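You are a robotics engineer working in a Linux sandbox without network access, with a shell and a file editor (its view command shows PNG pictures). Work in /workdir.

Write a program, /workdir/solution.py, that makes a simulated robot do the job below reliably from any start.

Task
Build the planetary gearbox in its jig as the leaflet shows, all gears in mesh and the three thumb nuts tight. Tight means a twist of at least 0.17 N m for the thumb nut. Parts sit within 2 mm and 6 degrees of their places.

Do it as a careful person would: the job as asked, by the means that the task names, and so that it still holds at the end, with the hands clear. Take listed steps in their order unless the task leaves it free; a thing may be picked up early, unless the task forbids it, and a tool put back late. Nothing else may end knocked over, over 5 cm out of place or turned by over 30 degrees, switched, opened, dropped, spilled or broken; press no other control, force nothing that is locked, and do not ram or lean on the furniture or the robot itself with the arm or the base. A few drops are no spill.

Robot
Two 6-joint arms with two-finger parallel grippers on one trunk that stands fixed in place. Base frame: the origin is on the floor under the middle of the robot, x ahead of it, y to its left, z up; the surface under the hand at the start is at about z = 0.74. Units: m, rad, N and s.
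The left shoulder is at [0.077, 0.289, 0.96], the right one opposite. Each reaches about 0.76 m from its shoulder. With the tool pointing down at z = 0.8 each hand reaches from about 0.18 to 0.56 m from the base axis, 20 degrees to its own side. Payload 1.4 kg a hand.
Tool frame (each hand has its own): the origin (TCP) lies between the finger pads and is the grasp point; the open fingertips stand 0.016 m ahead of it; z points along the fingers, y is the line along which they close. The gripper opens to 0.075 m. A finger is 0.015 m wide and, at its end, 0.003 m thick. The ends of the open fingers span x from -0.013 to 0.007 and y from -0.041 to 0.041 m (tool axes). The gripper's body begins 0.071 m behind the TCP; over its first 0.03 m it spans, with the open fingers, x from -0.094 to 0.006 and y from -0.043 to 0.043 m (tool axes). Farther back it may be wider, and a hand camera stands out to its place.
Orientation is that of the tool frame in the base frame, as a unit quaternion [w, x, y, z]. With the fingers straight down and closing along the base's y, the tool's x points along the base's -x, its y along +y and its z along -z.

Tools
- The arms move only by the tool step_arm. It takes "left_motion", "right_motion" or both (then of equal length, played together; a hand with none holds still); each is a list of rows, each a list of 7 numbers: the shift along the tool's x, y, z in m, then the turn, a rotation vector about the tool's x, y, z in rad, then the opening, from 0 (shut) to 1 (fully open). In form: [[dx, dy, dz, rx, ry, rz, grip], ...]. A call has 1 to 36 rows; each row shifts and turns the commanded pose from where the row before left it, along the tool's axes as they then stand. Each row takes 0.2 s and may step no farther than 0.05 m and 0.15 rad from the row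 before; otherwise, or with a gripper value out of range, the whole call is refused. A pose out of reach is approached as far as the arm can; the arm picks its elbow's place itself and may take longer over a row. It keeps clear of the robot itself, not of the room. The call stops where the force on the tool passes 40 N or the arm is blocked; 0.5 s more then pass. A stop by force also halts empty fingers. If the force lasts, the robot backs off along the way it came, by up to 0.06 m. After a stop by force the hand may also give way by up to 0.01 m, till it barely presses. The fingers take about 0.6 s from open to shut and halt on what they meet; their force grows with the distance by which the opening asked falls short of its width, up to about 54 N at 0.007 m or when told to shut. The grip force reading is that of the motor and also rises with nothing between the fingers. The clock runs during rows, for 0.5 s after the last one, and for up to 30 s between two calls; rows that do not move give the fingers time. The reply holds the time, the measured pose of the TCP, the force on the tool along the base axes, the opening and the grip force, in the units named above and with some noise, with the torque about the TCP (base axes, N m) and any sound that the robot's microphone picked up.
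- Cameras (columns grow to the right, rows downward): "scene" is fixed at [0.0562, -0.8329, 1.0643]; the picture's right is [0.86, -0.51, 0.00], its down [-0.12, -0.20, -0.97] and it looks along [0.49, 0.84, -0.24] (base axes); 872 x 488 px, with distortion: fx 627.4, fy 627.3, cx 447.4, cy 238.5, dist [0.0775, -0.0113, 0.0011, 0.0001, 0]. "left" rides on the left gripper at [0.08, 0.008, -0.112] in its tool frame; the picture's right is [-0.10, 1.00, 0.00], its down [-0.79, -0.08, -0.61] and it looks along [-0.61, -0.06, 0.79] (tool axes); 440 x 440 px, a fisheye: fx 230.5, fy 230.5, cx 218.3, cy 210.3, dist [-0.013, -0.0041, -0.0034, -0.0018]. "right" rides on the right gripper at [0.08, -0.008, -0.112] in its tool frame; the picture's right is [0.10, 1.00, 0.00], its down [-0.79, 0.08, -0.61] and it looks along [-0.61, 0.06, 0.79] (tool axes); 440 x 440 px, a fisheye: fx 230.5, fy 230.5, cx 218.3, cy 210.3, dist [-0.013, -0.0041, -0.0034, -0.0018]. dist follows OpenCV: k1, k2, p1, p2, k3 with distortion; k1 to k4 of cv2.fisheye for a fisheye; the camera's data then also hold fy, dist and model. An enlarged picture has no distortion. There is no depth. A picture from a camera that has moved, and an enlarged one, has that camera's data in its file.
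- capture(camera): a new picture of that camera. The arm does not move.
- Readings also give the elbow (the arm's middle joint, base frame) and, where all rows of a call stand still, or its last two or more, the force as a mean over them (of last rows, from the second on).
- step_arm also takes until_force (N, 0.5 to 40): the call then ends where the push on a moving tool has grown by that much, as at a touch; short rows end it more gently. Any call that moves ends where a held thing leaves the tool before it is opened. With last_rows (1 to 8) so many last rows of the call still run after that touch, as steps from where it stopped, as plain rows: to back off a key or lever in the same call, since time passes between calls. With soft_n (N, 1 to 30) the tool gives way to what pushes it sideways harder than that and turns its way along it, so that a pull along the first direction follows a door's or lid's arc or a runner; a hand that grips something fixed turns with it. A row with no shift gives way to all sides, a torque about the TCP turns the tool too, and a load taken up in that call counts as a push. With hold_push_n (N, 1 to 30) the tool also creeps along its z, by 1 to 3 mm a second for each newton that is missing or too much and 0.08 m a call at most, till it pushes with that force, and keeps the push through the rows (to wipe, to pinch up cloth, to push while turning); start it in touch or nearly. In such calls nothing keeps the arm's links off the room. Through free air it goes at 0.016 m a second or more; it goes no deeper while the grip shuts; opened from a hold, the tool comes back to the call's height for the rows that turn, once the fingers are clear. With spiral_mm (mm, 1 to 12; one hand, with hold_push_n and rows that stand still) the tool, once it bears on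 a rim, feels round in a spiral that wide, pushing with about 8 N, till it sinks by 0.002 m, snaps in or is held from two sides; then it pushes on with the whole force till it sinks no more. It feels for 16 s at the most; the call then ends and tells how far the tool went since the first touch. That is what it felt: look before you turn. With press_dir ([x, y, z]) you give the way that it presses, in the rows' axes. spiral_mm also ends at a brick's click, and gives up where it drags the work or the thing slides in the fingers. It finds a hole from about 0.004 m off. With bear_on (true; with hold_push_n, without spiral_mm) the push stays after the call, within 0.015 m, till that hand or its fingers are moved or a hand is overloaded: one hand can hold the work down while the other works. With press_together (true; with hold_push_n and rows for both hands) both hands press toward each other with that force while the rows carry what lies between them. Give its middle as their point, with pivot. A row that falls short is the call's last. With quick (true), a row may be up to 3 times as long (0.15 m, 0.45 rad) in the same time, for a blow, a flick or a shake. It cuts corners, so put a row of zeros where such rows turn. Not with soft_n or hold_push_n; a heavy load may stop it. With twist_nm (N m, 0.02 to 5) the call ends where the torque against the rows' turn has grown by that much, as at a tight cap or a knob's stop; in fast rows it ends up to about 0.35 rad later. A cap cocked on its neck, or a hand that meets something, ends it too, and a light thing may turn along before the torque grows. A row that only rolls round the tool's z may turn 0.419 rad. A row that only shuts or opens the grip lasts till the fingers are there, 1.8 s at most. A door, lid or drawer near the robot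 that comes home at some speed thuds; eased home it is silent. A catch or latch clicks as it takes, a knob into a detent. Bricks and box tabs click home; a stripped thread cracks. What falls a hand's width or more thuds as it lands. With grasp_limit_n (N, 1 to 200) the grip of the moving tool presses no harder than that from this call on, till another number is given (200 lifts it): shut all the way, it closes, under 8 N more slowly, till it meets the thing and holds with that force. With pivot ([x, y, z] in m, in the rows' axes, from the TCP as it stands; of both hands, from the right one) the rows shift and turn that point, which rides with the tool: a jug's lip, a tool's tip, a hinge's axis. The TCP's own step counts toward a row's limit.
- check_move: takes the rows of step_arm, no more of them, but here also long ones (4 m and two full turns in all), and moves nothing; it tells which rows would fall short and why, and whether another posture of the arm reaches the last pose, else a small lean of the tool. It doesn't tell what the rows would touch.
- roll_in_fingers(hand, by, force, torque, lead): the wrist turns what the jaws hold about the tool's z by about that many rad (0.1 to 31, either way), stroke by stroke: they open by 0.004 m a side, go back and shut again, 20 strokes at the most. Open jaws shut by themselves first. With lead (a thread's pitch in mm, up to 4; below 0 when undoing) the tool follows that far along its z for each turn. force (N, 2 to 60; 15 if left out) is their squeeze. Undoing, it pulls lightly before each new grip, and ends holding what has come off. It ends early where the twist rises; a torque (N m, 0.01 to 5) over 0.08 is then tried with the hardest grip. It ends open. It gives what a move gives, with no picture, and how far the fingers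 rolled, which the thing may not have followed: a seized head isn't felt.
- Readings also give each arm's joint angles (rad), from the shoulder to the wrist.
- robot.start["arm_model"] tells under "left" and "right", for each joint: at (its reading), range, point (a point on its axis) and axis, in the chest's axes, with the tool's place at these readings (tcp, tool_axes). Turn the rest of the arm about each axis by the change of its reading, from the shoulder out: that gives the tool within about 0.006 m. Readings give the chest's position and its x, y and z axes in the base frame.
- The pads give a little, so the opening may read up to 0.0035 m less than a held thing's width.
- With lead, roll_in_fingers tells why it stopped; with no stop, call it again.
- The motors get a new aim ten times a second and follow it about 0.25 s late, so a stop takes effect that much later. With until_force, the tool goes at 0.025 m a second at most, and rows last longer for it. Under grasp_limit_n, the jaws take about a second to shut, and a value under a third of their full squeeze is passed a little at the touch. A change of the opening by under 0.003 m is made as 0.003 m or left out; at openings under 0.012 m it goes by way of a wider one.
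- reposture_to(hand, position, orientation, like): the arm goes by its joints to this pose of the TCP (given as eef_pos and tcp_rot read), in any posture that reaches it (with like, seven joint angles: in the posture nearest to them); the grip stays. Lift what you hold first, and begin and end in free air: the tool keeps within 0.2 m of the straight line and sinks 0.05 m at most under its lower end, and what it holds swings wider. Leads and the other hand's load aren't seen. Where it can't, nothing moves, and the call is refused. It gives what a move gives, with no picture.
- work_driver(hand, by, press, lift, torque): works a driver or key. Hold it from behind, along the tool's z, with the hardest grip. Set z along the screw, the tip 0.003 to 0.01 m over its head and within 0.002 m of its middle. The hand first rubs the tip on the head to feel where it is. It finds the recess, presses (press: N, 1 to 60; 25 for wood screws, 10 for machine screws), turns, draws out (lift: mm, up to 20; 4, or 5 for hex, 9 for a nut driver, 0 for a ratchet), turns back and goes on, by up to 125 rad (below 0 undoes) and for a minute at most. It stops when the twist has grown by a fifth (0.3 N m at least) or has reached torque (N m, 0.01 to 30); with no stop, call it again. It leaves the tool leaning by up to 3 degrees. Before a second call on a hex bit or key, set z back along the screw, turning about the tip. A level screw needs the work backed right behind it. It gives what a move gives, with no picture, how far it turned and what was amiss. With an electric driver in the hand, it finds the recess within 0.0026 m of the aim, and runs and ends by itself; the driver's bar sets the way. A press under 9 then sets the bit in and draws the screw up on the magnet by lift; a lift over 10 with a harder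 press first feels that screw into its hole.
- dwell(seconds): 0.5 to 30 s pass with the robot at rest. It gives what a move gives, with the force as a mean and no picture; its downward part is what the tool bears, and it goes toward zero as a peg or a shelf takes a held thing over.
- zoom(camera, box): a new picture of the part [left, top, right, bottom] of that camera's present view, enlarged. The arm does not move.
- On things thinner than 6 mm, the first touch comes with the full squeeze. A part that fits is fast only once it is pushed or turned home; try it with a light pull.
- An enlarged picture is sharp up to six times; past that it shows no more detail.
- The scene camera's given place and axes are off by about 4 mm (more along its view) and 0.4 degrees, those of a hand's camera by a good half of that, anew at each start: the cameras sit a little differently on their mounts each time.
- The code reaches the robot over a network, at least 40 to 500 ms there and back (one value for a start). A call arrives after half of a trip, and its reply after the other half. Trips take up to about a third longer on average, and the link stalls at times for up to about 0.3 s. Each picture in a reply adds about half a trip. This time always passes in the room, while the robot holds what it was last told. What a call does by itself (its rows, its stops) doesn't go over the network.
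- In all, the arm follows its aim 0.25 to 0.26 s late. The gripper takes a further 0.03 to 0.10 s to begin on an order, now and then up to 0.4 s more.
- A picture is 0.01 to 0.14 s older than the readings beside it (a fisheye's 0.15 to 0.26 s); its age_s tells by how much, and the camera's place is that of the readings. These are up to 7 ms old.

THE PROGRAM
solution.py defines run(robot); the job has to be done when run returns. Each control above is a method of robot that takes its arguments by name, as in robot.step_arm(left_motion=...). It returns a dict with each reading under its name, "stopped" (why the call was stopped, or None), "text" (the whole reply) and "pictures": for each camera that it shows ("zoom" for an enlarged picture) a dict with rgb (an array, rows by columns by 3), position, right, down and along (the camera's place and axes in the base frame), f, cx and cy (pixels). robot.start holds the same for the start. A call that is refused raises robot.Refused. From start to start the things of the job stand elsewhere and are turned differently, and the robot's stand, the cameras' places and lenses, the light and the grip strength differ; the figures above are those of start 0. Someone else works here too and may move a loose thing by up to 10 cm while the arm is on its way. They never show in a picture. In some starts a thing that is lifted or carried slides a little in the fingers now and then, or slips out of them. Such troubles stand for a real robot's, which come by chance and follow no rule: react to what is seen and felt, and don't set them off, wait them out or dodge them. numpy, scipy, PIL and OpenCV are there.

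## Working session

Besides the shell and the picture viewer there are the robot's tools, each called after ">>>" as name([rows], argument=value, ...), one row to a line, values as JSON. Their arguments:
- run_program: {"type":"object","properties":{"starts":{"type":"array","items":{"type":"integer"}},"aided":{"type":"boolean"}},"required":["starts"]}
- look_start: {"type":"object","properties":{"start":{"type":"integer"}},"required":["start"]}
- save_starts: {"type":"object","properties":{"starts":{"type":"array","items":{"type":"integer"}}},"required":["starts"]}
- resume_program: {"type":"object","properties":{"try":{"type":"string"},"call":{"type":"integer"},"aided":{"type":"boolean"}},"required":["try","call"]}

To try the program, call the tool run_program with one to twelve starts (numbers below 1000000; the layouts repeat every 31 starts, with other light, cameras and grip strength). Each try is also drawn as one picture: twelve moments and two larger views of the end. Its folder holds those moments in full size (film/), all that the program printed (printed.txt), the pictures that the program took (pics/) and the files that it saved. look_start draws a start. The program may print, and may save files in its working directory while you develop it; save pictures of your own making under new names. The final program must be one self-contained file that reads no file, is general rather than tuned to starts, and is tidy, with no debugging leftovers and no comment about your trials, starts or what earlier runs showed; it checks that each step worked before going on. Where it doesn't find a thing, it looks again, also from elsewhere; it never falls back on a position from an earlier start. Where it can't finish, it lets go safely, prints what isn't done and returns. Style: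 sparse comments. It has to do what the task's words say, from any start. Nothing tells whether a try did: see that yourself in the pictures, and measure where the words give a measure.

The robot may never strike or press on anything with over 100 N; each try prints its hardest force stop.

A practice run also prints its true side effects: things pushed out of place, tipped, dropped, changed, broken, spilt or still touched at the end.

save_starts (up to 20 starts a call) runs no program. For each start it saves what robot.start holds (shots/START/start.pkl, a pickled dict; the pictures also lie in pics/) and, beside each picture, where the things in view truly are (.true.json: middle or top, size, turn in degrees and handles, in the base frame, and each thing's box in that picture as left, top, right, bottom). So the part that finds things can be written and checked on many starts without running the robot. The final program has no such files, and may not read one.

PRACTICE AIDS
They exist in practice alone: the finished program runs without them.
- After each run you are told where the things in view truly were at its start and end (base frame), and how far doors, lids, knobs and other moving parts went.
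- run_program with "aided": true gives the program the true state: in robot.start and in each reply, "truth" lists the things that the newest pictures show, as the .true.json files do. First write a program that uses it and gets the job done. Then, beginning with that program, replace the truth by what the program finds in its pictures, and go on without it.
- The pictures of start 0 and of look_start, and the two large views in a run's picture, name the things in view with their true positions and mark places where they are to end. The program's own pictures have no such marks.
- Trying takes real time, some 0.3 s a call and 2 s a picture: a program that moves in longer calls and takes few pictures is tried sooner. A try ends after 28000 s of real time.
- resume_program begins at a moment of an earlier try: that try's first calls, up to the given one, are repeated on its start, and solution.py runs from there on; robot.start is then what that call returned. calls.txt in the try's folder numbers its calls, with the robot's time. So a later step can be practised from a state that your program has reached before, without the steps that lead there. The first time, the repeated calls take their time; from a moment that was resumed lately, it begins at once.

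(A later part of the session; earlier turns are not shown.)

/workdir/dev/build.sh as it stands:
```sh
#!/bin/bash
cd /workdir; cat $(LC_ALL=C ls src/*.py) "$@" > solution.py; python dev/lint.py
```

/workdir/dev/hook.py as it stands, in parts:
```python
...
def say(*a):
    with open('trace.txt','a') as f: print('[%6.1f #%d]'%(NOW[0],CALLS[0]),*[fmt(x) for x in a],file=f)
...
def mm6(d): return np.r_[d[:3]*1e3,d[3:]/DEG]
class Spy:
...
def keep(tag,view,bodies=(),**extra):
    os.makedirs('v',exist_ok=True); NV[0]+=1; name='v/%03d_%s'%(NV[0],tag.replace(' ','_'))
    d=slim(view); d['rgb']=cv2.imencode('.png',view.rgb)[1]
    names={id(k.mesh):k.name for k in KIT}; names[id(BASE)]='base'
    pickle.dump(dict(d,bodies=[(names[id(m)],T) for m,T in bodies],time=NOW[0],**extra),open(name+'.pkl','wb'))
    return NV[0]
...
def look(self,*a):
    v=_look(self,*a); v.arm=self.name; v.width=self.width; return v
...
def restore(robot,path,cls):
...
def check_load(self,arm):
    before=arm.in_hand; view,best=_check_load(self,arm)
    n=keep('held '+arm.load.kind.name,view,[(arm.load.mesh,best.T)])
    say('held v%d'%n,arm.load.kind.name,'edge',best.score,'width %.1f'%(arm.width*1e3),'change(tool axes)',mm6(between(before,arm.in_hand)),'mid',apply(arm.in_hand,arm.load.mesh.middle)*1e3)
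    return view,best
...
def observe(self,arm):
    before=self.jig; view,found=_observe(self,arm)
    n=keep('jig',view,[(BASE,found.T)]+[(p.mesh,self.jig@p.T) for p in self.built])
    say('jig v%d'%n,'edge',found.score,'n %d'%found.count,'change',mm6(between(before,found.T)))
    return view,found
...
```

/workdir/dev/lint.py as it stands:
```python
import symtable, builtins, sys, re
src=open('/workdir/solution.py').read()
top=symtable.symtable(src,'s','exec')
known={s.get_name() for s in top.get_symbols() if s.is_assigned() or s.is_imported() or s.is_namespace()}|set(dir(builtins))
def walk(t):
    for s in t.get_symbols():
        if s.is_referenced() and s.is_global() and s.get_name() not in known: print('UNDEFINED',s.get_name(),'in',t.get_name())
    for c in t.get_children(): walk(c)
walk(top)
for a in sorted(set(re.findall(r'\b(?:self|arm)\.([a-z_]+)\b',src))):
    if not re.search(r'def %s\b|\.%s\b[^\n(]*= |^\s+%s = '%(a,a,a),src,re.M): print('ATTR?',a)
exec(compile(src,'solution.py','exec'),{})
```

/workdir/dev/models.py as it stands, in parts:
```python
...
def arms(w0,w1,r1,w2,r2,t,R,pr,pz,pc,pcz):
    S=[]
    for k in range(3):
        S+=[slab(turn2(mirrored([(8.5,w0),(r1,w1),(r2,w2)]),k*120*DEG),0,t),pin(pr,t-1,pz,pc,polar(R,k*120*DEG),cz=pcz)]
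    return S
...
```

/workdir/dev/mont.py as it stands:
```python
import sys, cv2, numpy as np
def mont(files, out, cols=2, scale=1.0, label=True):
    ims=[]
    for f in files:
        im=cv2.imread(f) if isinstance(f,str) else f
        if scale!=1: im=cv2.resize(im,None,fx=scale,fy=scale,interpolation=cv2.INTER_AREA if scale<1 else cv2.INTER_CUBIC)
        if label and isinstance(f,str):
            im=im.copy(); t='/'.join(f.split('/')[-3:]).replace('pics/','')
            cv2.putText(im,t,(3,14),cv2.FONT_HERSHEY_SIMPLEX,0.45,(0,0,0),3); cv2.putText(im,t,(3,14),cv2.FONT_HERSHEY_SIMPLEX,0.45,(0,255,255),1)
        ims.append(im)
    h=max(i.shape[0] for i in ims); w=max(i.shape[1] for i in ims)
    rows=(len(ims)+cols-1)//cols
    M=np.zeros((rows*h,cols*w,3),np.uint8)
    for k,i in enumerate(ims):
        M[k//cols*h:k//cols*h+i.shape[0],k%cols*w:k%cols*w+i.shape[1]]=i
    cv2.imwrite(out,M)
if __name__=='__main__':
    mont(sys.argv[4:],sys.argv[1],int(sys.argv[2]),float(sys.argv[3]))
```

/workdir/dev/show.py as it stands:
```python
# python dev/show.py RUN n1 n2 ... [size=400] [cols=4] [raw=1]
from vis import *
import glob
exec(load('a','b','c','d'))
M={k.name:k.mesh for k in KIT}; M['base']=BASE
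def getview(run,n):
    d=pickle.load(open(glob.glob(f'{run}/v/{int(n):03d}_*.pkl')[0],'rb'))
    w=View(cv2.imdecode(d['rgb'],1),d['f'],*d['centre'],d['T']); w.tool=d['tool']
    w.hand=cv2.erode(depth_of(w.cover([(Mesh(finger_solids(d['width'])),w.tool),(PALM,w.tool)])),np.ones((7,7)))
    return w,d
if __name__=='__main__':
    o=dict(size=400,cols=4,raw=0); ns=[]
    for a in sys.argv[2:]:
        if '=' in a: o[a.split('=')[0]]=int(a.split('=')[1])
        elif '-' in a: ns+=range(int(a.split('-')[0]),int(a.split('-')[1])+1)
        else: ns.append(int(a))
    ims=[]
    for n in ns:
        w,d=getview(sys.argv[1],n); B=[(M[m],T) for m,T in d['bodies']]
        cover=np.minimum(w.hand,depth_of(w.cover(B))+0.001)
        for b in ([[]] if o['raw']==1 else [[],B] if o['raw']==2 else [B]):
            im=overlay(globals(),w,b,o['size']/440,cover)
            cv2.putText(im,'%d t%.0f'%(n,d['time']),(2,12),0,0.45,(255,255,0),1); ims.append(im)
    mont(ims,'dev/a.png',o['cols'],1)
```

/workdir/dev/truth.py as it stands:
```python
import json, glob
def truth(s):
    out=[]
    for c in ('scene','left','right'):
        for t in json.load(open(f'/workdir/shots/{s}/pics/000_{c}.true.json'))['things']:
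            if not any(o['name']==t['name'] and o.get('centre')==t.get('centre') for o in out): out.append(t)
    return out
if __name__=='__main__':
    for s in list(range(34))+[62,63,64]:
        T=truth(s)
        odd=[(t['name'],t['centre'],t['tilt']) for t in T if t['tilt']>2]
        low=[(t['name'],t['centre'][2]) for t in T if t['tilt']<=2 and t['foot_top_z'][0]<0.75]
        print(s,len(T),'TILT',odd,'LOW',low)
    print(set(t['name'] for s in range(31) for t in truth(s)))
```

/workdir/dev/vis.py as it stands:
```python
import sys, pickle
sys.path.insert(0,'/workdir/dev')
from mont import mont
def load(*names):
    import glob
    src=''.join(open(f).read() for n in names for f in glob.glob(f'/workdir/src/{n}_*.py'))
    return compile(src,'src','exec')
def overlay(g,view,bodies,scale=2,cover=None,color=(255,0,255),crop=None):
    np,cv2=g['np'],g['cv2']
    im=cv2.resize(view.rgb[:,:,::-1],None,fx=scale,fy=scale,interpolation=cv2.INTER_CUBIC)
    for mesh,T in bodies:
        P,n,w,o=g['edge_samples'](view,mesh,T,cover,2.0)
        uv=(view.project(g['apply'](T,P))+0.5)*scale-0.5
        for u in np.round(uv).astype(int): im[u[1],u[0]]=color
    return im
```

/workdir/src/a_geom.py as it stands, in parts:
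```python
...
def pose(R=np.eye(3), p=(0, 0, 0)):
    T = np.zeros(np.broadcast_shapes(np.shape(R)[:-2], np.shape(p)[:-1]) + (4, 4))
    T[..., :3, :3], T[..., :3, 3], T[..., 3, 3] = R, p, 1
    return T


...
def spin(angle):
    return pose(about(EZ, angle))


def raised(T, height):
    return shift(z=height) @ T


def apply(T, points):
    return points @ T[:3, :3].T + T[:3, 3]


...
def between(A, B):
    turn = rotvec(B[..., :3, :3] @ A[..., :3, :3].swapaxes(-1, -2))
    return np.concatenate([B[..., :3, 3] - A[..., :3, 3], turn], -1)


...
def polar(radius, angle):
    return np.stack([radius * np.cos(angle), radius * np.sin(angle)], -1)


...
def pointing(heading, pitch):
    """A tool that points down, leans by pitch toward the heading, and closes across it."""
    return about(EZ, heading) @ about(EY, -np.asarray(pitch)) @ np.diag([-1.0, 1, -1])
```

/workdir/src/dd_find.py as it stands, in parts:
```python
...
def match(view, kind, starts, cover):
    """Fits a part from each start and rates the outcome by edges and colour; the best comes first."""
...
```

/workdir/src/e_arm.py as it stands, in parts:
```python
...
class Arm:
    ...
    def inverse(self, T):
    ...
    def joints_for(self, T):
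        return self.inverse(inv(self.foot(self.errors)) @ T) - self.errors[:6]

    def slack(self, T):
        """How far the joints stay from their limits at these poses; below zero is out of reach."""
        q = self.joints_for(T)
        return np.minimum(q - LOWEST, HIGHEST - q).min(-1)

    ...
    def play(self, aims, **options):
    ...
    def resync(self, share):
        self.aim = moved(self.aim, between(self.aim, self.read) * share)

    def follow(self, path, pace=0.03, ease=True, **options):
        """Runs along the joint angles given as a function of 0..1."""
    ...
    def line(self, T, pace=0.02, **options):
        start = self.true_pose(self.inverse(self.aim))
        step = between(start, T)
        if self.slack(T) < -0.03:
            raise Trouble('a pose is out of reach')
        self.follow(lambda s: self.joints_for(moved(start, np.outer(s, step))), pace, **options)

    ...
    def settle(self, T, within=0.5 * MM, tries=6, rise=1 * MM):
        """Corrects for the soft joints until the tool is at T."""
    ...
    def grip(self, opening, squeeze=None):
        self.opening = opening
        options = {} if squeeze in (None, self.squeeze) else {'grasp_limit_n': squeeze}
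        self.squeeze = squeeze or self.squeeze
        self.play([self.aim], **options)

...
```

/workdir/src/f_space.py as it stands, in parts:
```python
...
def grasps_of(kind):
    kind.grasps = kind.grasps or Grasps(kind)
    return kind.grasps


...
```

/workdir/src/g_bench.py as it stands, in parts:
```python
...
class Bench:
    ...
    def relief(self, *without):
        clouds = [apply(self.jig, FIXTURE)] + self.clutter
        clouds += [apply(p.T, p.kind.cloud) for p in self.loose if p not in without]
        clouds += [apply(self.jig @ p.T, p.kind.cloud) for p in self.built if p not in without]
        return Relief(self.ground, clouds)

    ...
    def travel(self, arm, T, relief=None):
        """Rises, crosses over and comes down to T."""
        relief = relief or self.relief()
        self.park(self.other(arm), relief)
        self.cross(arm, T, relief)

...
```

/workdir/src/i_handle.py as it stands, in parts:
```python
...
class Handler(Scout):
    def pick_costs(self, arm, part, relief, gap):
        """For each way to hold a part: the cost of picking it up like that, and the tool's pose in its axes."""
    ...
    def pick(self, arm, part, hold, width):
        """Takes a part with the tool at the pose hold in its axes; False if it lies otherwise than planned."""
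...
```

View /workdir/runs/014_start19/film.png

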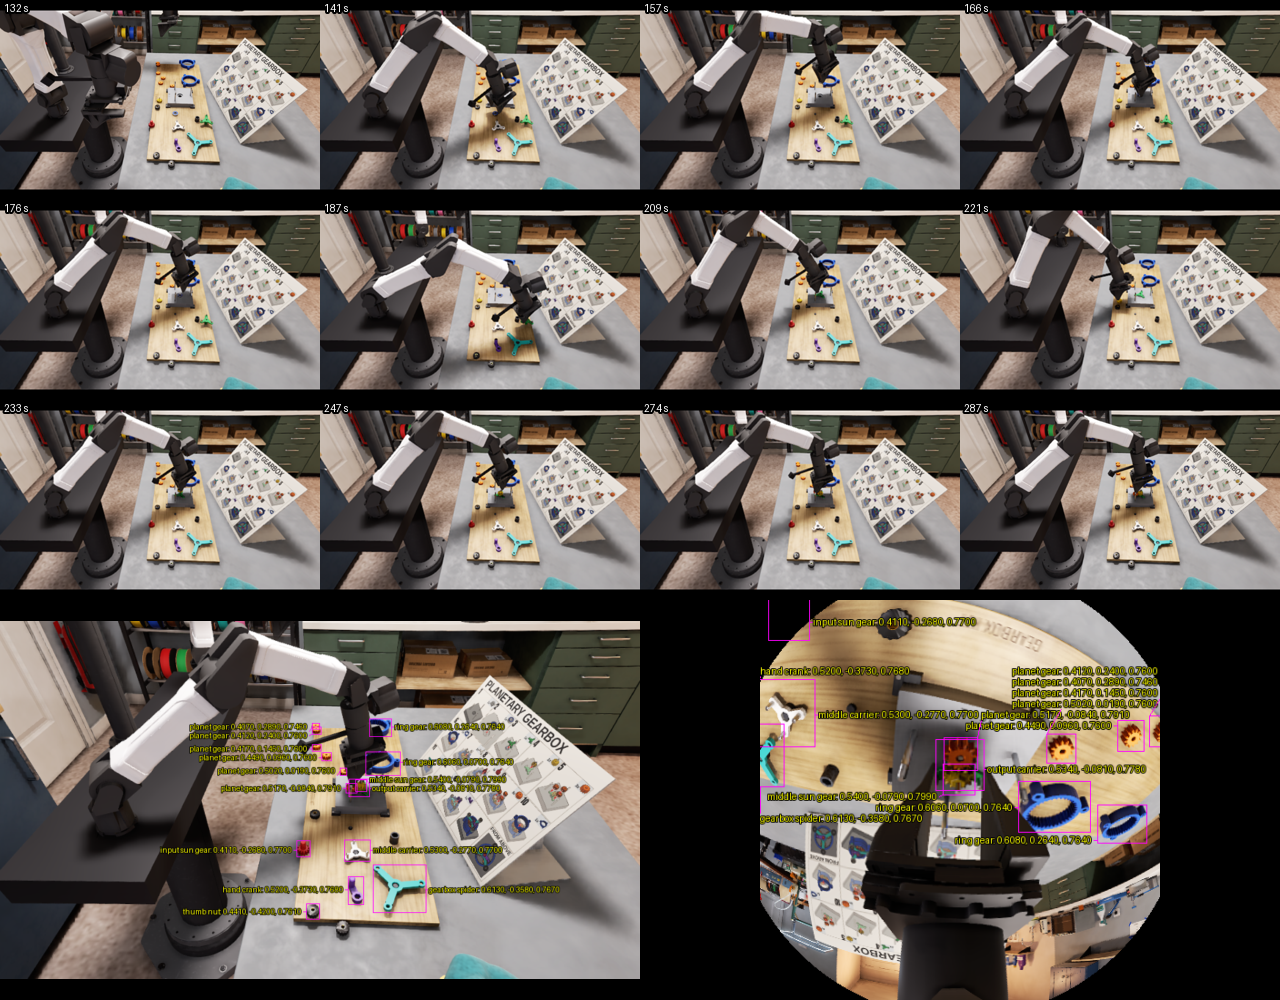

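```bash
cd /workdir && python dev/show.py runs/014_start19 2 8 11 13 19 22 28 30 33 39 41 44 size=400 cols=4
```

```text
(no output)
```

View /workdir/dev/a.png

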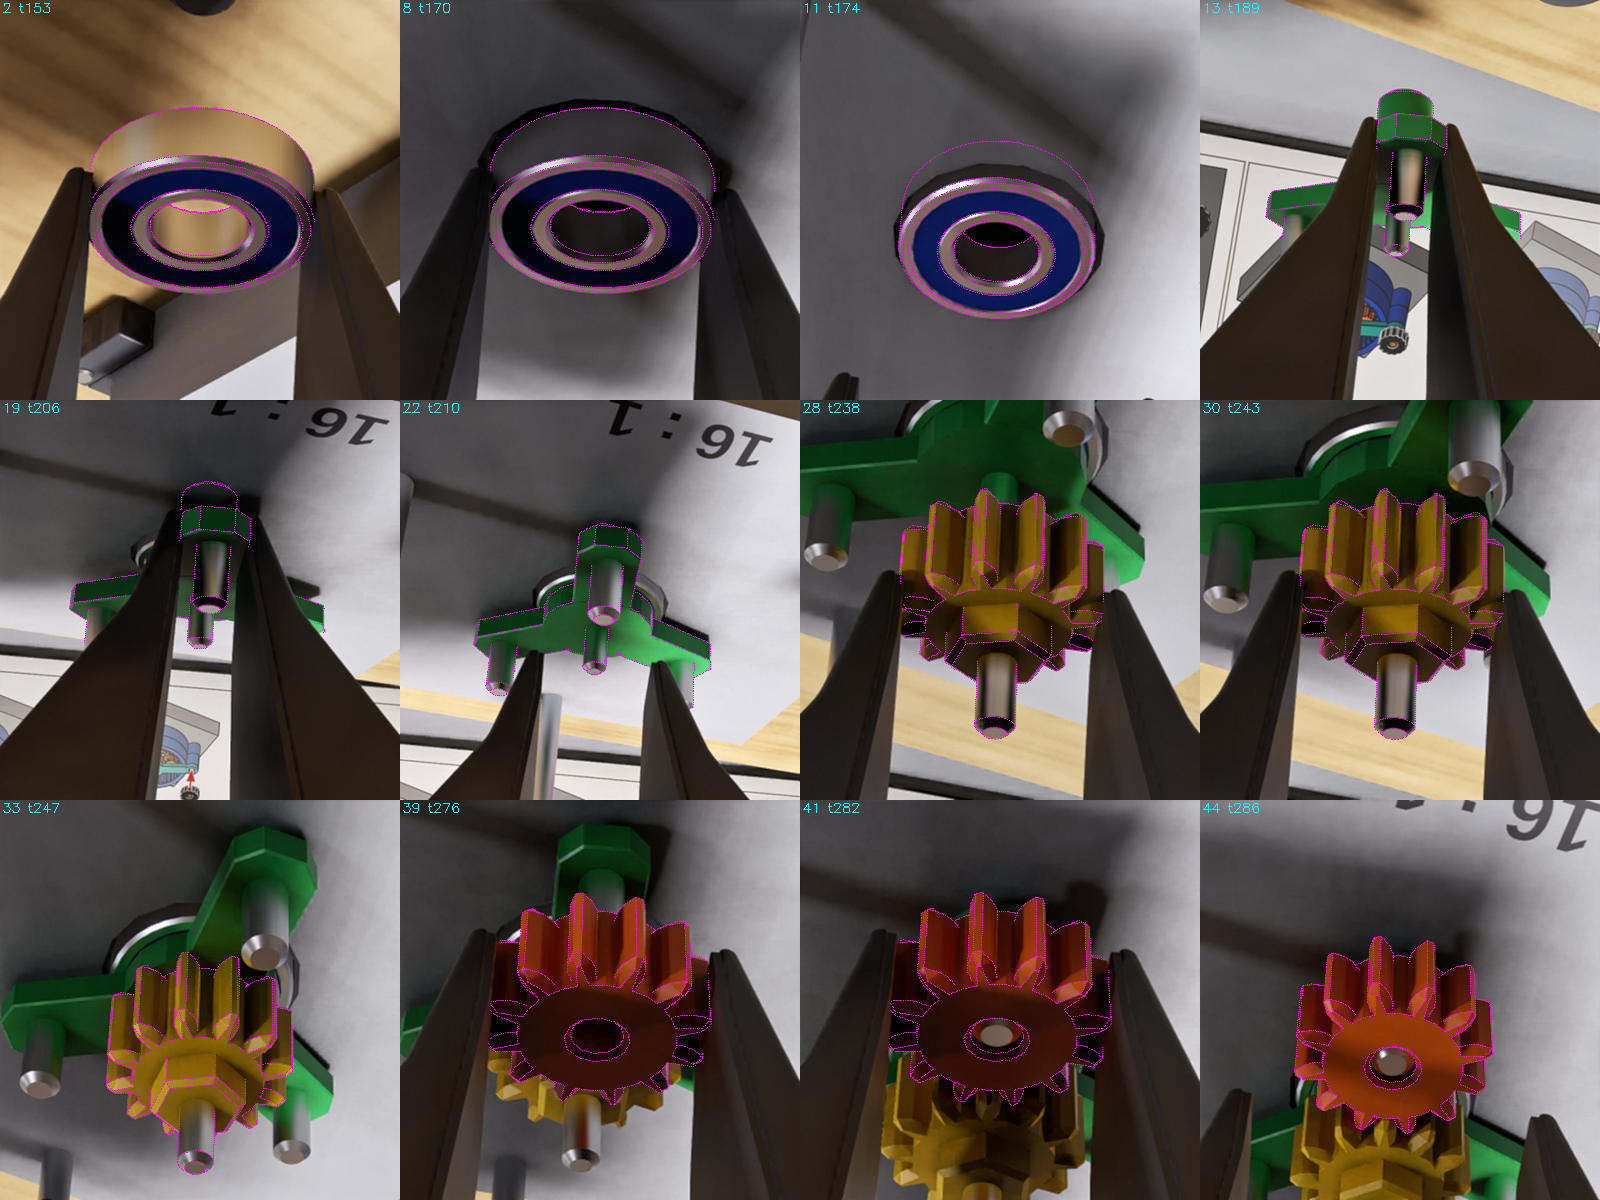

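```bash
cd /workdir; for d in runs/010_* runs/011_* runs/012_* runs/014_*; do echo $d $(find $d -type f -printf '%TT\n' | sort | sed -n '1p;$p' | cut -c1-8) $(ls $d/pics | wc -l); done; tail -n 5 runs/014_start19/calls.txt | cut -c1-300; cat runs/014_start19/printed.txt | tail -5
```

```text
runs/010_start2 00:00:00 18:57:18 104
runs/010_start21 00:00:00 18:57:04 102
runs/010_start24 00:00:00 18:57:59 110
runs/010_start28 00:00:00 18:57:47 102
runs/010_start29 00:00:00 18:57:41 106
runs/010_start3 00:00:00 18:57:16 104
runs/010_start8 00:00:00 18:57:14 106
runs/010_start9 00:00:00 18:57:45 110
runs/011_start0 00:00:00 19:14:16 48
runs/011_start19 00:00:00 19:14:09 48
runs/011_start24 00:00:00 19:14:19 48
runs/011_start9 00:00:00 19:14:05 48
runs/012_start19 00:00:00 19:18:43 138
runs/012_start24 00:00:00 19:19:10 146
runs/014_start19 00:00:00 19:37:37 90
230 282.8 s zoom
231 284.0 s step_arm
232 286.2 s step_arm
233 286.3 s zoom
234 286.5 s zoom
```

```bash
cd /workdir && cat dev/vis.py | head -20; cat > dev/t27.py <<'E'
from vis import *
import pickle
exec(load('a','b','c','d','dd','e'))
S=pickle.load(open('runs/012_start19/state.pkl','rb'))
class R: start=S['start']
a=Arm(R,'right')
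L=pickle.load(open(sys.argv[1]+'/log.pkl','rb'))
np.set_printoptions(suppress=True,precision=2,linewidth=200,floatmode='fixed',sign=' ')
for t,n,read,aim,F,M,w,q in L:
    if n=='right' and aim is not None and float(sys.argv[2])<t<float(sys.argv[3]):
        print('%.1f'%t,'z %.1f'%(read[2,3]*1e3),between(aim,read)[:3]*1e3,(a.inverse(read)-a.inverse(aim))/DEG,F)
E
cd dev; python t27.py ../runs/014_start19 158 250 2>&1 | head -5; cd ..; PYTHONPATH=$PYTHONPATH:dev python dev/t27.py runs/014_start19 158 250; python dev/truth.py | cut -c1-250
```

```text
import sys, pickle
sys.path.insert(0,'/workdir/dev')
from mont import mont
def load(*names):
    import glob
    src=''.join(open(f).read() for n in names for f in glob.glob(f'/workdir/src/{n}_*.py'))
    return compile(src,'src','exec')
def overlay(g,view,bodies,scale=2,cover=None,color=(255,0,255),crop=None):
    np,cv2=g['np'],g['cv2']
    im=cv2.resize(view.rgb[:,:,::-1],None,fx=scale,fy=scale,interpolation=cv2.INTER_CUBIC)
    for mesh,T in bodies:
        P,n,w,o=g['edge_samples'](view,mesh,T,cover,2.0)
        uv=(view.project(g['apply'](T,P))+0.5)*scale-0.5
        for u in np.round(uv).astype(int): im[u[1],u[0]]=color
    return im
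Traceback (most recent call last):
  File "/workdir/dev/t27.py", line 4, in <module>
    S=pickle.load(open('runs/012_start19/state.pkl','rb'))
                  ~~~~^^^^^^^^^^^^^^^^^^^^^^^^^^^^^^^^^^^
FileNotFoundError: [Errno 2] No such file or directory: 'runs/012_start19/state.pkl'
159.3 z 811.5 [-0.25  0.47  1.24] [ 0.01 -0.15 -0.01  0.11 -0.23 -0.28] [ 0.10 -0.80  1.20]
162.7 z 803.0 [ 0.17  0.74 -0.31] [ 0.02  0.14 -0.18  0.04 -0.24 -0.38] [ 0.50 -0.30  0.70]
163.4 z 801.9 [-0.83 -0.36 -1.41] [-0.03  0.11  0.07  0.05 -0.08  0.13] [ 3.90  2.10  0.10]
164.2 z 803.0 [ 0.67  0.24 -0.31] [ 0.06  0.15 -0.21  0.01  0.25  0.16] [-1.50 -0.40 -1.10]
165.0 z 803.2 [ 0.57  0.44 -0.11] [ 0.08  0.24 -0.44  0.26  0.24  0.18] [-1.00 -0.90 -0.20]
165.8 z 802.1 [-0.43 -1.06 -1.21] [-0.05  0.18 -0.12  0.25  0.14  0.09] [ 3.80  2.70  0.30]
166.6 z 803.0 [-1.23 -0.66 -0.31] [-0.02 -0.29  0.62 -0.30 -0.07 -0.09] [ 5.10  2.80 -1.10]
167.4 z 804.8 [ 1.07  0.24  1.49] [-0.02 -0.17  0.03 -0.19  0.00 -0.12] [-2.10 -1.10 -1.30]
168.9 z 803.1 [ 1.32 -0.16  1.01] [ 0.00 -0.16  0.14 -0.36  0.29  0.13] [ 0.60 -0.70 -0.20]
169.8 z 800.4 [ 1.01  0.51  2.22] [ 0.10 -0.37  0.27 -0.39  0.35  0.21] [-0.70  0.70  0.90]
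171.4 z 800.3 [ 0.71  1.01  2.12] [ 0.17 -0.37  0.29 -0.41  0.35  0.16] [-1.60 -1.70  0.80]
173.7 z 827.2 [-0.17  0.76 -3.17] [ 0.08  0.37  0.05 -0.31  0.01  0.08] [ 0.00  0.20 -2.10]
176.3 z 832.0 [ 2.74 -0.01 -1.44] [-0.21  0.58 -0.69 -0.05 -0.26 -0.03] [-1.00  0.70 -1.00]
178.8 z 830.4 [ 1.54  1.12 -2.64] [ 0.14  0.70 -0.72  0.04  0.19  0.32] [ 0.20  0.00 -0.20]
180.4 z 817.8 [ 0.69  0.05 -0.23] [ 0.03  0.44 -0.84  0.57  0.16  0.23] [-0.10  0.50  1.30]
183.3 z 810.1 [ 0.52 -0.20  1.54] [-0.02  0.37 -1.15  1.06  0.02  0.08] [-2.60 -0.10  0.40]
185.3 z 793.0 [-0.02 -0.18  0.46] [-0.02  0.11 -0.36  0.39 -0.00  0.07] [-1.40  0.70  0.70]
186.7 z 792.7 [ 1.58  0.32  0.16] [-0.03  0.39 -0.76  0.31 -0.23 -0.22] [-0.40  0.20  2.50]
189.1 z 829.0 [-0.16  0.61 -3.73] [ 0.08  0.45 -0.08 -0.14  0.07  0.06] [ 3.00 -0.20 -1.30]
191.2 z 871.0 [ 3.09  0.09  0.45] [-0.03  0.46 -0.80 -0.14 -0.04  0.12] [-4.60 -0.20 -0.80]
193.8 z 869.9 [-0.06 -2.21 -2.22] [-0.40  0.30 -0.17  0.34 -0.72 -0.66] [ 3.10  1.70 -0.10]
195.6 z 827.4 [-0.54 -0.73  0.39] [-0.22 -0.22  0.26 -0.09 -0.71 -0.65] [ 0.90 -0.10  1.50]
198.1 z 819.7 [-0.29 -0.61  0.41] [-0.34 -0.18  0.16 -0.02 -1.05 -0.60] [ 0.50 -0.10  1.40]
198.8 z 818.6 [-0.29 -0.21 -0.69] [-0.00 -0.02  0.24 -0.26 -0.01 -0.08] [-0.40 -0.80  1.70]
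200.3 z 816.1 [-0.29 -0.47 -1.07] [-0.04 -0.01  0.30 -0.35 -0.06 -0.13] [-1.70 -1.80  0.80]
201.1 z 814.6 [-0.50 -0.30  0.18] [ 0.01 -0.22  0.40 -0.33  0.00 -0.11] [ 0.20  0.30  0.50]
201.9 z 811.4 [-0.20 -0.02 -0.27] [ 0.02 -0.09  0.29 -0.34  0.01 -0.10] [ 0.20 -0.40  0.70]
202.7 z 809.5 [ 0.20  0.05  0.59] [-0.01 -0.05 -0.05  0.05 -0.05 -0.11] [-0.40  0.50  0.90]
203.4 z 806.6 [ 0.19  0.13  0.44] [-0.00 -0.03 -0.05  0.04 -0.04 -0.10] [ 0.30  0.50  1.40]
204.2 z 802.9 [-0.01  0.30 -0.51] [ 0.03  0.06  0.04 -0.14 -0.02 -0.07] [ 0.00 -0.50  1.10]
205.0 z 801.0 [-0.71  0.28  0.35] [ 0.08 -0.21  0.35 -0.28  0.04 -0.05] [-0.10 -0.70  0.70]
206.0 z 799.2 [-0.51  0.35  1.30] [ 0.18 -0.29  0.29 -0.17  0.38  0.06] [-2.20 -0.30  4.10]
207.3 z 799.5 [-0.11 -0.75  1.60] [ 0.17 -0.33  0.28 -0.11  0.75  0.07] [-2.00 -1.90  3.10]
209.5 z 824.4 [ 0.84  0.49 -5.18] [-0.01  0.79 -0.12 -0.52  0.01  0.25] [-0.30 -1.40 -0.80]
211.7 z 851.1 [ 0.48  0.23 -4.60] [ 0.00  0.69 -0.14 -0.25  0.08  0.26] [ 1.00 -0.70  0.00]
213.9 z 849.5 [ 1.15  2.05 -4.60] [-0.04  0.82 -0.15 -0.65 -0.54 -0.19] [ 1.50  1.00  0.00]
215.7 z 807.7 [ 0.58  1.81 -1.26] [-0.01  0.53 -0.60  0.26 -0.50 -0.15] [-0.20 -0.70  0.30]
219.0 z 796.9 [ 0.61  1.10 -1.29] [-0.11  0.59 -0.77  0.56 -0.47  0.09] [-1.10 -1.30  1.10]
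219.8 z 796.0 [-0.69 -0.60 -2.19] [ 0.00  0.14  0.35 -0.41  0.10  0.20] [ 2.90  1.70 -1.00]
220.6 z 798.2 [ 0.21  0.30  0.01] [ 0.05 -0.02  0.06 -0.14  0.09  0.13] [-0.80 -0.30 -0.20]
222.6 z 784.1 [ 1.20  0.34  1.97] [-0.03 -0.22 -0.10  0.06  0.06  0.15] [-0.50 -1.10  0.30]
223.4 z 782.4 [-0.10 -0.06  0.27] [ 0.01 -0.23  0.40 -0.42  0.07  0.20] [ 1.00  0.20  1.30]
224.6 z 781.9 [-0.20  0.14 -0.23] [ 0.09 -0.12  0.32 -0.41  0.15  0.03] [-0.90 -0.70  2.30]
226.7 z 819.1 [-0.04  0.28 -2.91] [ 0.04  0.33  0.22 -0.56 -0.01 -0.08] [-0.10 -0.90 -1.40]
229.0 z 849.2 [ 0.21 -0.52 -2.90] [-0.08  0.23  0.36 -0.61 -0.03 -0.08] [ 0.40  0.40 -0.60]
231.5 z 853.9 [-0.41  0.38  1.09] [ 0.16 -0.57  0.88 -0.76  0.37  0.15] [-3.80 -1.80 -0.40]
233.1 z 832.4 [-1.15 -0.60 -0.22] [ 0.10 -0.28  0.54 -0.23  0.35  0.11] [-2.90 -1.00  0.00]
235.8 z 823.8 [-0.89 -0.66 -1.83] [ 0.10  0.18  0.01  0.15  0.27 -0.44] [ 1.30  0.50 -0.20]
236.5 z 823.7 [-0.09  0.14 -1.93] [ 0.08  0.20  0.08 -0.21  0.23  0.15] [ 1.30  1.10 -0.60]
237.3 z 824.8 [ 0.01 -0.56 -0.83] [-0.03 -0.05  0.31 -0.32  0.10  0.07] [ 2.00  1.70 -0.80]
238.1 z 825.9 [ 0.11  0.34  0.27] [ 0.03 -0.16  0.29 -0.35  0.01  0.02] [-1.50 -0.30 -0.20]
239.5 z 824.9 [-0.81  0.14  0.38] [ 0.05 -0.10  0.06  0.14  0.01  0.05] [ 3.20  1.00  0.00]
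240.3 z 824.1 [-0.52 -0.18  2.28] [ 0.01 -0.31  0.02  0.28  0.02  0.01] [ 2.10  1.60 -0.10]
241.1 z 823.3 [-0.12  0.10  4.18] [ 0.04 -0.57  0.11  0.20  0.11  0.11] [ 1.00  0.10  0.00]
241.9 z 822.1 [-0.63  0.37  5.68] [ 0.09 -0.68 -0.08  0.62  0.08  0.05] [ 1.10 -0.20  0.20]
242.7 z 818.0 [ 0.17  0.25  4.28] [ 0.03 -0.39 -0.28  0.56  0.06  0.02] [-0.70  0.20  0.70]
244.7 z 817.5 [ 0.37  0.65  3.78] [ 0.03 -0.29 -0.34  0.49 -0.05  0.05] [-2.80 -1.10  1.00]
246.9 z 845.2 [-0.43 -0.25 -2.33] [-0.04 -0.12  0.81 -0.85 -0.10 -0.03] [ 2.70  1.70 -0.80]
249.5 z 874.2 [-1.05  0.24 -5.10] [ 0.09 -0.15  1.48 -1.45  0.03 -0.06] [-0.30 -0.60 -1.10]
0 16 TILT [('ring gear', [0.61, 0.285, 0.764], 15), ('thumb nut', [0.369, -0.39, 0.75], 38)] LOW [('planet gear', 0.746)]
1 16 TILT [('middle sun gear', [0.335, -0.103, 0.753], 90), ('ring gear', [0.572, 0.378, 0.762], 13)] LOW [('planet gear', 0.746)]
2 16 TILT [('middle sun gear', [0.271, -0.074, 0.75], 125), ('input sun gear', [0.408, -0.38, 0.751], 112), ('planet gear', [0.294, 0.256, 0.753], 43)] LOW []
3 16 TILT [('middle sun gear', [0.339, -0.301, 0.759], 42), ('planet gear', [0.347, 0.243, 0.754], 53), ('planet gear', [0.347, 0.027, 0.754], 55)] LOW [('planet gear', 0.746)]
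4 16 TILT [('input sun gear', [0.389, -0.476, 0.751], 112), ('planet gear', [0.326, 0.03, 0.746], 180), ('planet gear', [0.49, 0.278, 0.753], 51)] LOW [('hand crank', 0.754)]
5 16 TILT [('middle sun gear', [0.418, -0.28, 0.75], 126), ('planet gear', [0.448, 0.235, 0.754], 57), ('planet gear', [0.466, 0.377, 0.754], 58)] LOW [('planet gear', 0.746)]
6 16 TILT [('planet gear', [0.447, 0.144, 0.754], 55), ('thumb nut', [0.445, -0.399, 0.75], 38)] LOW [('planet gear', 0.746)]
7 16 TILT [('planet gear', [0.397, 0.049, 0.753], 50), ('hand crank', [0.392, -0.259, 0.763], 28)] LOW [('planet gear', 0.746)]
8 16 TILT [('planet gear', [0.393, -0.001, 0.753], 90), ('ring gear', [0.66, 0.362, 0.76], 13), ('hand crank', [0.371, -0.27, 0.749], 92), ('thumb nut', [0.395, -0.054, 0.75], 38)] LOW [('planet gear', 0.746)]
9 16 TILT [('output carrier', [0.692, -0.188, 0.766], 56), ('middle sun gear', [0.439, -0.353, 0.759], 45), ('planet gear', [0.56, 0.28, 0.753], 41), ('ring gear', [0.663, 0.28, 0.762], 12), ('hand crank', [0.527, -0.45, 0.762], 21), ('thumb nut', [0
10 16 TILT [('output carrier', [0.651, -0.227, 0.773], 56), ('planet gear', [0.397, 0.139, 0.753], 51)] LOW [('planet gear', 0.746)]
11 16 TILT [('output carrier', [0.626, -0.14, 0.772], 3), ('middle sun gear', [0.367, -0.127, 0.75], 125), ('planet gear', [0.398, 0.156, 0.754], 58), ('ring gear', [0.667, 0.335, 0.758], 12), ('thumb nut', [0.395, -0.24, 0.75], 38)] LOW []
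12 16 TILT [('input sun gear', [0.312, -0.286, 0.751], 112), ('hand crank', [0.471, -0.349, 0.761], 27)] LOW [('planet gear', 0.746), ('planet gear', 0.746)]
13 16 TILT [('planet gear', [0.444, 0.169, 0.754], 90), ('planet gear', [0.447, 0.034, 0.754], 56), ('ring gear', [0.661, 0.294, 0.759], 11)] LOW [('input sun gear', 0.756), ('planet gear', 0.746)]
14 16 TILT [('output carrier', [0.57, -0.057, 0.773], 4), ('planet gear', [0.416, 0.43, 0.753], 43), ('thumb nut', [0.345, -0.218, 0.75], 38)] LOW [('input sun gear', 0.756), ('hand crank', 0.754)]
15 16 TILT [('planet gear', [0.444, -0.029, 0.753], 42)] LOW [('planet gear', 0.746), ('thumb nut', 0.747)]
16 16 TILT [('planet gear', [0.446, 0.385, 0.753], 90), ('thumb nut', [0.344, -0.11, 0.75], 36)] LOW [('planet gear', 0.746)]
17 16 TILT [('ring gear', [0.509, 0.24, 0.76], 11)] LOW [('planet gear', 0.746)]
18 16 TILT [('output bearing', [0.45, -0.337, 0.752], 48), ('input sun gear', [0.307, -0.031, 0.751], 114)] LOW []
19 16 TILT [] LOW [('planet gear', 0.746)]
20 16 TILT [('input sun gear', [0.511, -0.528, 0.751], 112), ('planet gear', [0.691, 0.232, 0.752], 38)] LOW [('planet gear', 0.746)]
21 16 TILT [('planet gear', [0.392, -0.054, 0.753], 90), ('thumb nut', [0.436, -0.489, 0.752], 60)] LOW [('output bearing', 0.744), ('planet gear', 0.746)]
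22 16 TILT [('planet gear', [0.447, -0.071, 0.754], 53), ('planet gear', [0.447, 0.164, 0.754], 53), ('planet gear', [0.447, -0.237, 0.754], 50)] LOW [('hand crank', 0.754)]
23 16 TILT [] LOW [('input sun gear', 0.756), ('planet gear', 0.746), ('thumb nut', 0.747)]
24 16 TILT [('output bearing', [0.398, -0.104, 0.752], 47), ('output carrier', [0.639, -0.163, 0.773], 56), ('input sun gear', [0.354, -0.214, 0.751], 112), ('planet gear', [0.394, 0.203, 0.753], 90), ('planet gear', [0.393, 0.135, 0.752], 38), ('rin
25 16 TILT [('output carrier', [0.547, -0.214, 0.773], 56)] LOW [('middle sun gear', 0.754)]
26 16 TILT [('planet gear', [0.446, 0.322, 0.753], 46), ('planet gear', [0.444, 0.076, 0.753], 42)] LOW [('hand crank', 0.754)]
27 16 TILT [('planet gear', [0.391, 0.177, 0.753], 90), ('ring gear', [0.685, 0.31, 0.758], 12)] LOW [('planet gear', 0.746), ('planet gear', 0.746)]
28 16 TILT [('output bearing', [0.539, -0.435, 0.753], 55), ('ring gear', [0.628, 0.284, 0.761], 13)] LOW [('planet gear', 0.746), ('planet gear', 0.746)]
29 16 TILT [('input sun gear', [0.362, -0.276, 0.751], 112), ('planet gear', [0.396, 0.263, 0.753], 47), ('planet gear', [0.506, 0.295, 0.746], 180), ('ring gear', [0.675, 0.254, 0.76], 11)] LOW [('planet gear', 0.746), ('hand crank', 0.754)]
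30 16 TILT [('planet gear', [0.46, 0.282, 0.753], 90), ('planet gear', [0.447, -0.049, 0.754], 54)] LOW [('planet gear', 0.746), ('thumb nut', 0.747)]
31 16 TILT [('ring gear', [0.61, 0.285, 0.764], 15), ('thumb nut', [0.369, -0.39, 0.75], 38)] LOW [('planet gear', 0.746)]
32 16 TILT [('middle sun gear', [0.335, -0.103, 0.753], 90), ('ring gear', [0.572, 0.378, 0.762], 13)] LOW [('planet gear', 0.746)]
33 16 TILT [('middle sun gear', [0.271, -0.074, 0.75], 125), ('input sun gear', [0.408, -0.38, 0.751], 112), ('planet gear', [0.294, 0.256, 0.753], 43)] LOW []
62 16 TILT [('ring gear', [0.61, 0.285, 0.764], 15), ('thumb nut', [0.369, -0.39, 0.75], 38)] LOW [('planet gear', 0.746)]
63 16 TILT [('middle sun gear', [0.335, -0.103, 0.753], 90), ('ring gear', [0.572, 0.378, 0.762], 13)] LOW [('planet gear', 0.746)]
64 16 TILT [('middle sun gear', [0.271, -0.074, 0.75], 125), ('input sun gear', [0.408, -0.38, 0.751], 112), ('planet gear', [0.294, 0.256, 0.753], 43)] LOW []
{'thumb nut', 'input sun gear', 'middle carrier', 'middle sun gear', 'hand crank', 'planet gear', 'output bearing', 'output carrier', 'gearbox spider', 'ring gear'}
```

```bash
cd /workdir && cat > dev/t28.py <<'E'
from vis import *
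import pickle
exec(load('a','b','c','d','dd','e','f'))
S=pickle.load(open('runs/012_start19/state.pkl','rb'))
class R: start=S['start']
H=np.arange(-180,181,5)
for x,y in [(0.42,0.0),(0.50,-0.1),(0.55,0.0),(0.6,0.0),(0.64,0.0),(0.64,-0.1)]:
    a=Arm(R,'right'); out=[]
    for p in (-10,0,7,14,21,28,35,42):
        Rm=pointing(H*DEG,p*DEG); T=pose(Rm,np.array([x,y,PLATE+0.052])-Rm@np.array([0.002,0,0.013]))
        ok=a.slack(T)>0.1
        runs=[(H[i],H[j-1]) for i,j in np.flatnonzero(np.diff(np.r_[0,ok,0])).reshape(-1,2)]
        out.append('%d:%s'%(p,','.join('%d..%d'%r for r in runs)))
    print(x,y,'  '.join(out))
E
python dev/t28.py
```

```text
0.42 0.0 -10:-80..-30,110..160  0:-75..155  7:-70..150  14:-70..150  21:-65..145  28:-65..140  35:-55..135  42:-50..130
0.5 -0.1 -10:-95..-50,100..140  0:-90..-25,75..140  7:-90..135  14:-85..135  21:-80..130  28:-70..120  35:-70..115  42:-65..115
0.55 0.0 -10:  0:  7:  14:  21:  28:-10..70  35:-25..85  42:-30..90
0.6 0.0 -10:  0:  7:  14:  21:  28:  35:5..55  42:-15..70
0.64 0.0 -10:  0:  7:  14:  21:  28:  35:  42:10..45
0.64 -0.1 -10:  0:  7:  14:  21:  28:  35:-10..45  42:-25..65
```

```bash
cd /workdir && cat > dev/exp7.py <<'E'
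def run(robot):
    robot=Spy(robot)
    b=restore(robot,os.environ.get('MOCK_STATE','012_start19/state.pkl'),Builder)
    arm=b.arms[1]
    def row(tag,T): say(tag,mm6(between(T,arm.pose)),'F',arm.force,'M',arm.torque*100,'w %.1f'%(arm.width*1e3),'dq',(arm.inverse(arm.read)-arm.inverse(arm.aim))/DEG)
    R=pointing(0.4,0.3); T=pose(R,apply(b.jig,np.array([-0.045,0,0]))-R@np.array([-0.003,0,0.016]))
    arm.opening=0.01; b.travel(arm,raised(T,0.02)); b.observe(arm)
    T=pose(R,apply(b.jig,np.array([-0.045,0,0]))-R@np.array([0.0065,0,0.016]))
    for h in list(range(10,-19,-2))+list(range(-14,12,4)):
        arm.line(raised(T,h*MM),ease=False); row('press %d'%h,T)
    arm.line(raised(T,-0.015),0.004,ease=False,until_force=4); row('until4',T)
    arm.play([arm.aim]*5); row('still',T)
    arm.play([arm.aim]*10,hold_push_n=5); row('push5',T)
    arm.resync(1); arm.line(raised(T,0.02)); arm.resync(1)
    # nut on a bare stud
    stud=apply(b.jig,np.r_[polar(STUD_CIRCLE*MM,THIRDS[2]),STUD_TOP]); G=grasps_of(NUT); relief=b.relief()
    turns=np.arange(-180,180,4)*DEG
    Ts=(pose(p=stud)@spin(turns))[:,None]@G.T
    ok=arm.slack(Ts)>0.12; length=ok.sum(0)*4
    best=[]
    for part in [p for p in b.loose if p.kind is NUT]:
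        c,holds=b.pick_costs(arm,part,relief,PICK_GAP); c=c-length/60; k=np.argmin(c); best.append((c[k],part,holds[k],k))
    c,part,hold,k=min(best,key=lambda o:o[0]); say('nut',c,'length',length[k],'lean %.0f'%(np.arccos(-hold[2,2])/DEG))
    if not b.pick(arm,part,hold,G.width[k]): return
    stud=apply(b.jig,np.r_[polar(STUD_CIRCLE*MM,THIRDS[2]),STUD_TOP])
    ok=arm.slack(pose(p=stud)@spin(turns)@inv(arm.in_hand))>0.12
    hi=turns[np.flatnonzero(ok&~np.roll(ok,-1))[0]]-0.3; span=min(ok.sum()*4*DEG-0.5,2.6); say('hi',hi/DEG,'span',span/DEG)
    hold=inv(arm.in_hand)
    tool=lambda a,h: pose(p=apply(b.jig,np.r_[polar(STUD_CIRCLE*MM,THIRDS[2]),STUD_TOP+h]))@spin(a)@hold
    b.travel(arm,tool(hi,0.008)); b.check_load(arm); b.observe(arm); hold=inv(arm.in_hand)
    arm.line(tool(hi,0.003)); arm.settle(tool(hi,0.003)); row('hover',tool(hi,0))
    for h in range(0,-13,-2):
        arm.line(tool(hi,h*MM),ease=False); row('down %d'%h,tool(hi,0))
    b.check_load(arm); b.observe(arm)
    z=between(tool(hi,0),arm.pose)[2]
    def arc(a0,a1,h0,h1,**o):
        arm.follow(lambda s: arm.joints_for(np.array([tool(a0+(a1-a0)*x,h0+(h1-h0)*x) for x in s])),**o)
    for n in range(8):
        for j in range(3):
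            a0,a1=hi-span*j/3,hi-span*(j+1)/3
            arc(a0,a1,z-0.005,z-0.005); row('stroke %d.%d'%(n,j),tool(a1,0))
        if n==0:
            for h in (0,2,4,6,0):
                arm.line(tool(a1,z+h*MM),ease=False); row('pull %d'%h,tool(a1,0))
            b.check_load(arm)
        arm.line(tool(a1,z),ease=False)
        arm.load=None; arm.grip(0.036)
        arc(a1,hi,z,z)
        b.observe(arm); view=arm.look(apply(b.jig,np.r_[polar(STUD_CIRCLE*MM,THIRDS[2]),STUD_TOP+z+0.007]),0.022)
        N=pose(p=apply(b.jig,np.r_[polar(STUD_CIRCLE*MM,THIRDS[2]),STUD_TOP+z]))
        f=match(view,NUT,[N@spin(a*DEG) for a in (0,9,17)],view.hand)[0]; v=keep('nut',view,[(NUT.mesh,f.T)])
        say('NUT v%d'%v,f.score,mm6(between(pose(p=apply(b.jig,np.r_[polar(STUD_CIRCLE*MM,THIRDS[2]),STUD_TOP])),f.T)))
        z=z+between(N,f.T)[2]*0.7
        arm.settle(tool(hi,z),1*MM,2); arm.grip(0,SQUEEZE); row('gripped',tool(hi,0))
    arm.grip(0.036); arm.resync(1); arm.line(raised(arm.pose,0.04))
    pickle.dump(LOG,open('log.pkl','wb'))
E
dev/build.sh dev/hook.py dev/exp7.py; OMP_NUM_THREADS=1 python dev/mock.py runs/012_start19/state.pkl 2>&1 | tail -5; grep -v press mock/a/trace.txt | head -30 | cut -c1-200
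```

```text
ATTR? reply
done 199.7999999999978 10.116007248
[   6.5 #99] jig v1 edge 0.81 n 448 change [0.0 0.0 0.0 0.0 -0.0 -0.0]
[  24.0 #122] until4 [0.0 0.0 -15.0 -0.0 0.0 -0.0] F [0.0 0.0 0.0] M [0.0 0.0 0.0] w 10.0 dq [0.0 0.0 -0.0 -0.0 0.0 0.0]
[  25.5 #123] still [0.0 0.0 -15.0 -0.0 0.0 -0.0] F [0.0 0.0 0.0] M [0.0 0.0 0.0] w 10.0 dq [0.0 0.0 -0.0 -0.0 0.0 0.0]
[  28.0 #124] push5 [0.0 0.0 -15.0 -0.0 0.0 -0.0] F [0.0 0.0 0.0] M [0.0 0.0 0.0] w 10.0 dq [0.0 0.0 -0.0 -0.0 0.0 0.0]
[  29.7 #125] nut -2.76 length 228 lean 7
[  36.6 #129] identify v2 thumb nut OK edge 0.75 col 0.99 merit 1.05 tilt 3 [-100.9 -341.8 -7.2] low 762.9
[  43.2 #134] held v3 thumb nut edge 0.72 width 23.2 change(tool axes) [0.0 -0.0 -0.1 0.0 0.1 -0.0] mid [0.6 -0.0 15.3]
[  43.2 #134] hi -37.19 span 148.97
[  51.1 #138] held v4 thumb nut edge 0.68 width 23.2 change(tool axes) [-0.0 0.0 0.0 -0.0 -0.0 -0.0] mid [0.6 0.0 15.3]
[  51.1 #139] jig v5 edge 0.72 n 573 change [-0.0 -0.0 -0.0 0.0 0.0 0.0]
[  53.0 #140] hover [-0.0 -0.0 3.0 0.0 -0.0 0.0] F [0.0 0.0 0.0] M [0.0 0.0 0.0] w 23.2 dq [0.0 -0.0 0.0 -0.0 0.0 0.0]
[  53.7 #141] down 0 [-0.0 0.0 -0.0 0.0 -0.0 0.0] F [0.0 0.0 0.0] M [0.0 0.0 0.0] w 23.2 dq [0.0 -0.0 0.0 -0.0 0.0 0.0]
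[  54.4 #142] down -2 [0.0 0.0 -2.0 0.0 -0.0 0.0] F [0.0 0.0 0.0] M [0.0 0.0 0.0] w 23.2 dq [0.0 -0.0 0.0 -0.0 0.0 0.0]
[  55.1 #143] down -4 [0.0 0.0 -4.0 0.0 -0.0 0.0] F [0.0 0.0 0.0] M [0.0 0.0 0.0] w 23.2 dq [0.0 -0.0 0.0 -0.0 0.0 0.0]
[  55.8 #144] down -6 [0.0 0.0 -6.0 -0.0 0.0 0.0] F [0.0 0.0 0.0] M [0.0 0.0 0.0] w 23.2 dq [0.0 -0.0 0.0 -0.0 0.0 0.0]
[  56.5 #145] down -8 [0.0 0.0 -8.0 0.0 -0.0 0.0] F [0.0 0.0 0.0] M [0.0 0.0 0.0] w 23.2 dq [0.0 -0.0 0.0 -0.0 0.0 0.0]
[  57.2 #146] down -10 [0.0 0.0 -10.0 -0.0 0.0 0.0] F [0.0 0.0 0.0] M [0.0 0.0 0.0] w 23.2 dq [0.0 -0.0 0.0 -0.0 0.0 0.0]
[  57.9 #147] down -12 [0.0 0.0 -12.0 0.0 -0.0 0.0] F [0.0 0.0 0.0] M [0.0 0.0 0.0] w 23.2 dq [0.0 -0.0 0.0 -0.0 0.0 0.0]
[  57.9 #148] held v6 thumb nut edge 0.68 width 23.2 change(tool axes) [0.0 -0.0 -0.0 0.0 0.0 -0.0] mid [0.6 0.0 15.3]
[  57.9 #149] jig v7 edge 0.73 n 525 change [0.0 -0.0 0.0 -0.0 0.0 -0.0]
[  61.2 #150] stroke 0.0 [0.0 0.0 -17.0 0.0 0.0 -0.0] F [0.0 0.0 0.0] M [0.0 0.0 0.0] w 23.2 dq [0.0 -0.0 0.0 -0.0 -0.0 0.0]
[  64.1 #151] stroke 0.1 [0.0 0.0 -17.0 0.0 -0.0 -0.0] F [0.0 0.0 0.0] M [0.0 0.0 0.0] w 23.2 dq [0.0 -0.0 0.0 -0.0 0.0 0.0]
[  67.0 #152] stroke 0.2 [0.0 0.0 -17.0 -0.0 -0.0 0.0] F [0.0 0.0 0.0] M [0.0 0.0 0.0] w 23.2 dq [0.0 -0.0 0.0 -0.0 0.0 0.0]
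[  67.7 #153] pull 0 [0.0 0.0 -12.0 -0.0 -0.0 0.0] F [0.0 0.0 0.0] M [0.0 0.0 0.0] w 23.2 dq [0.0 -0.0 0.0 -0.0 0.0 0.0]
[  68.4 #154] pull 2 [0.0 0.0 -10.0 -0.0 -0.0 0.0] F [0.0 0.0 0.0] M [0.0 0.0 0.0] w 23.2 dq [0.0 -0.0 0.0 -0.0 0.0 0.0]
[  69.1 #155] pull 4 [0.0 0.0 -8.0 0.0 -0.0 0.0] F [0.0 0.0 0.0] M [0.0 0.0 0.0] w 23.2 dq [0.0 -0.0 0.0 -0.0 0.0 0.0]
[  69.8 #156] pull 6 [0.0 0.0 -6.0 -0.0 -0.0 0.0] F [0.0 0.0 0.0] M [0.0 0.0 0.0] w 23.2 dq [0.0 -0.0 0.0 -0.0 0.0 0.0]
[  70.5 #157] pull 0 [0.0 0.0 -12.0 0.0 -0.0 -0.0] F [0.0 0.0 0.0] M [0.0 0.0 0.0] w 23.2 dq [0.0 -0.0 0.0 -0.0 0.0 0.0]
[  70.5 #158] held v8 thumb nut edge 0.70 width 23.2 change(tool axes) [0.0 -0.0 -0.0 0.0 -0.0 0.0] mid [0.6 -0.0 15.3]
[  77.8 #162] jig v9 edge 0.68 n 566 change [0.0 0.0 0.0 -0.0 -0.0 0.0]
```

```bash
cd /workdir && sed -i 's|c=c-length/60;|c=c-length/60+np.abs(np.arccos(-G.T[:,2,2])/DEG-28)/4;|' dev/exp7.py && dev/build.sh dev/hook.py dev/exp7.py
```

```text
ATTR? reply
```

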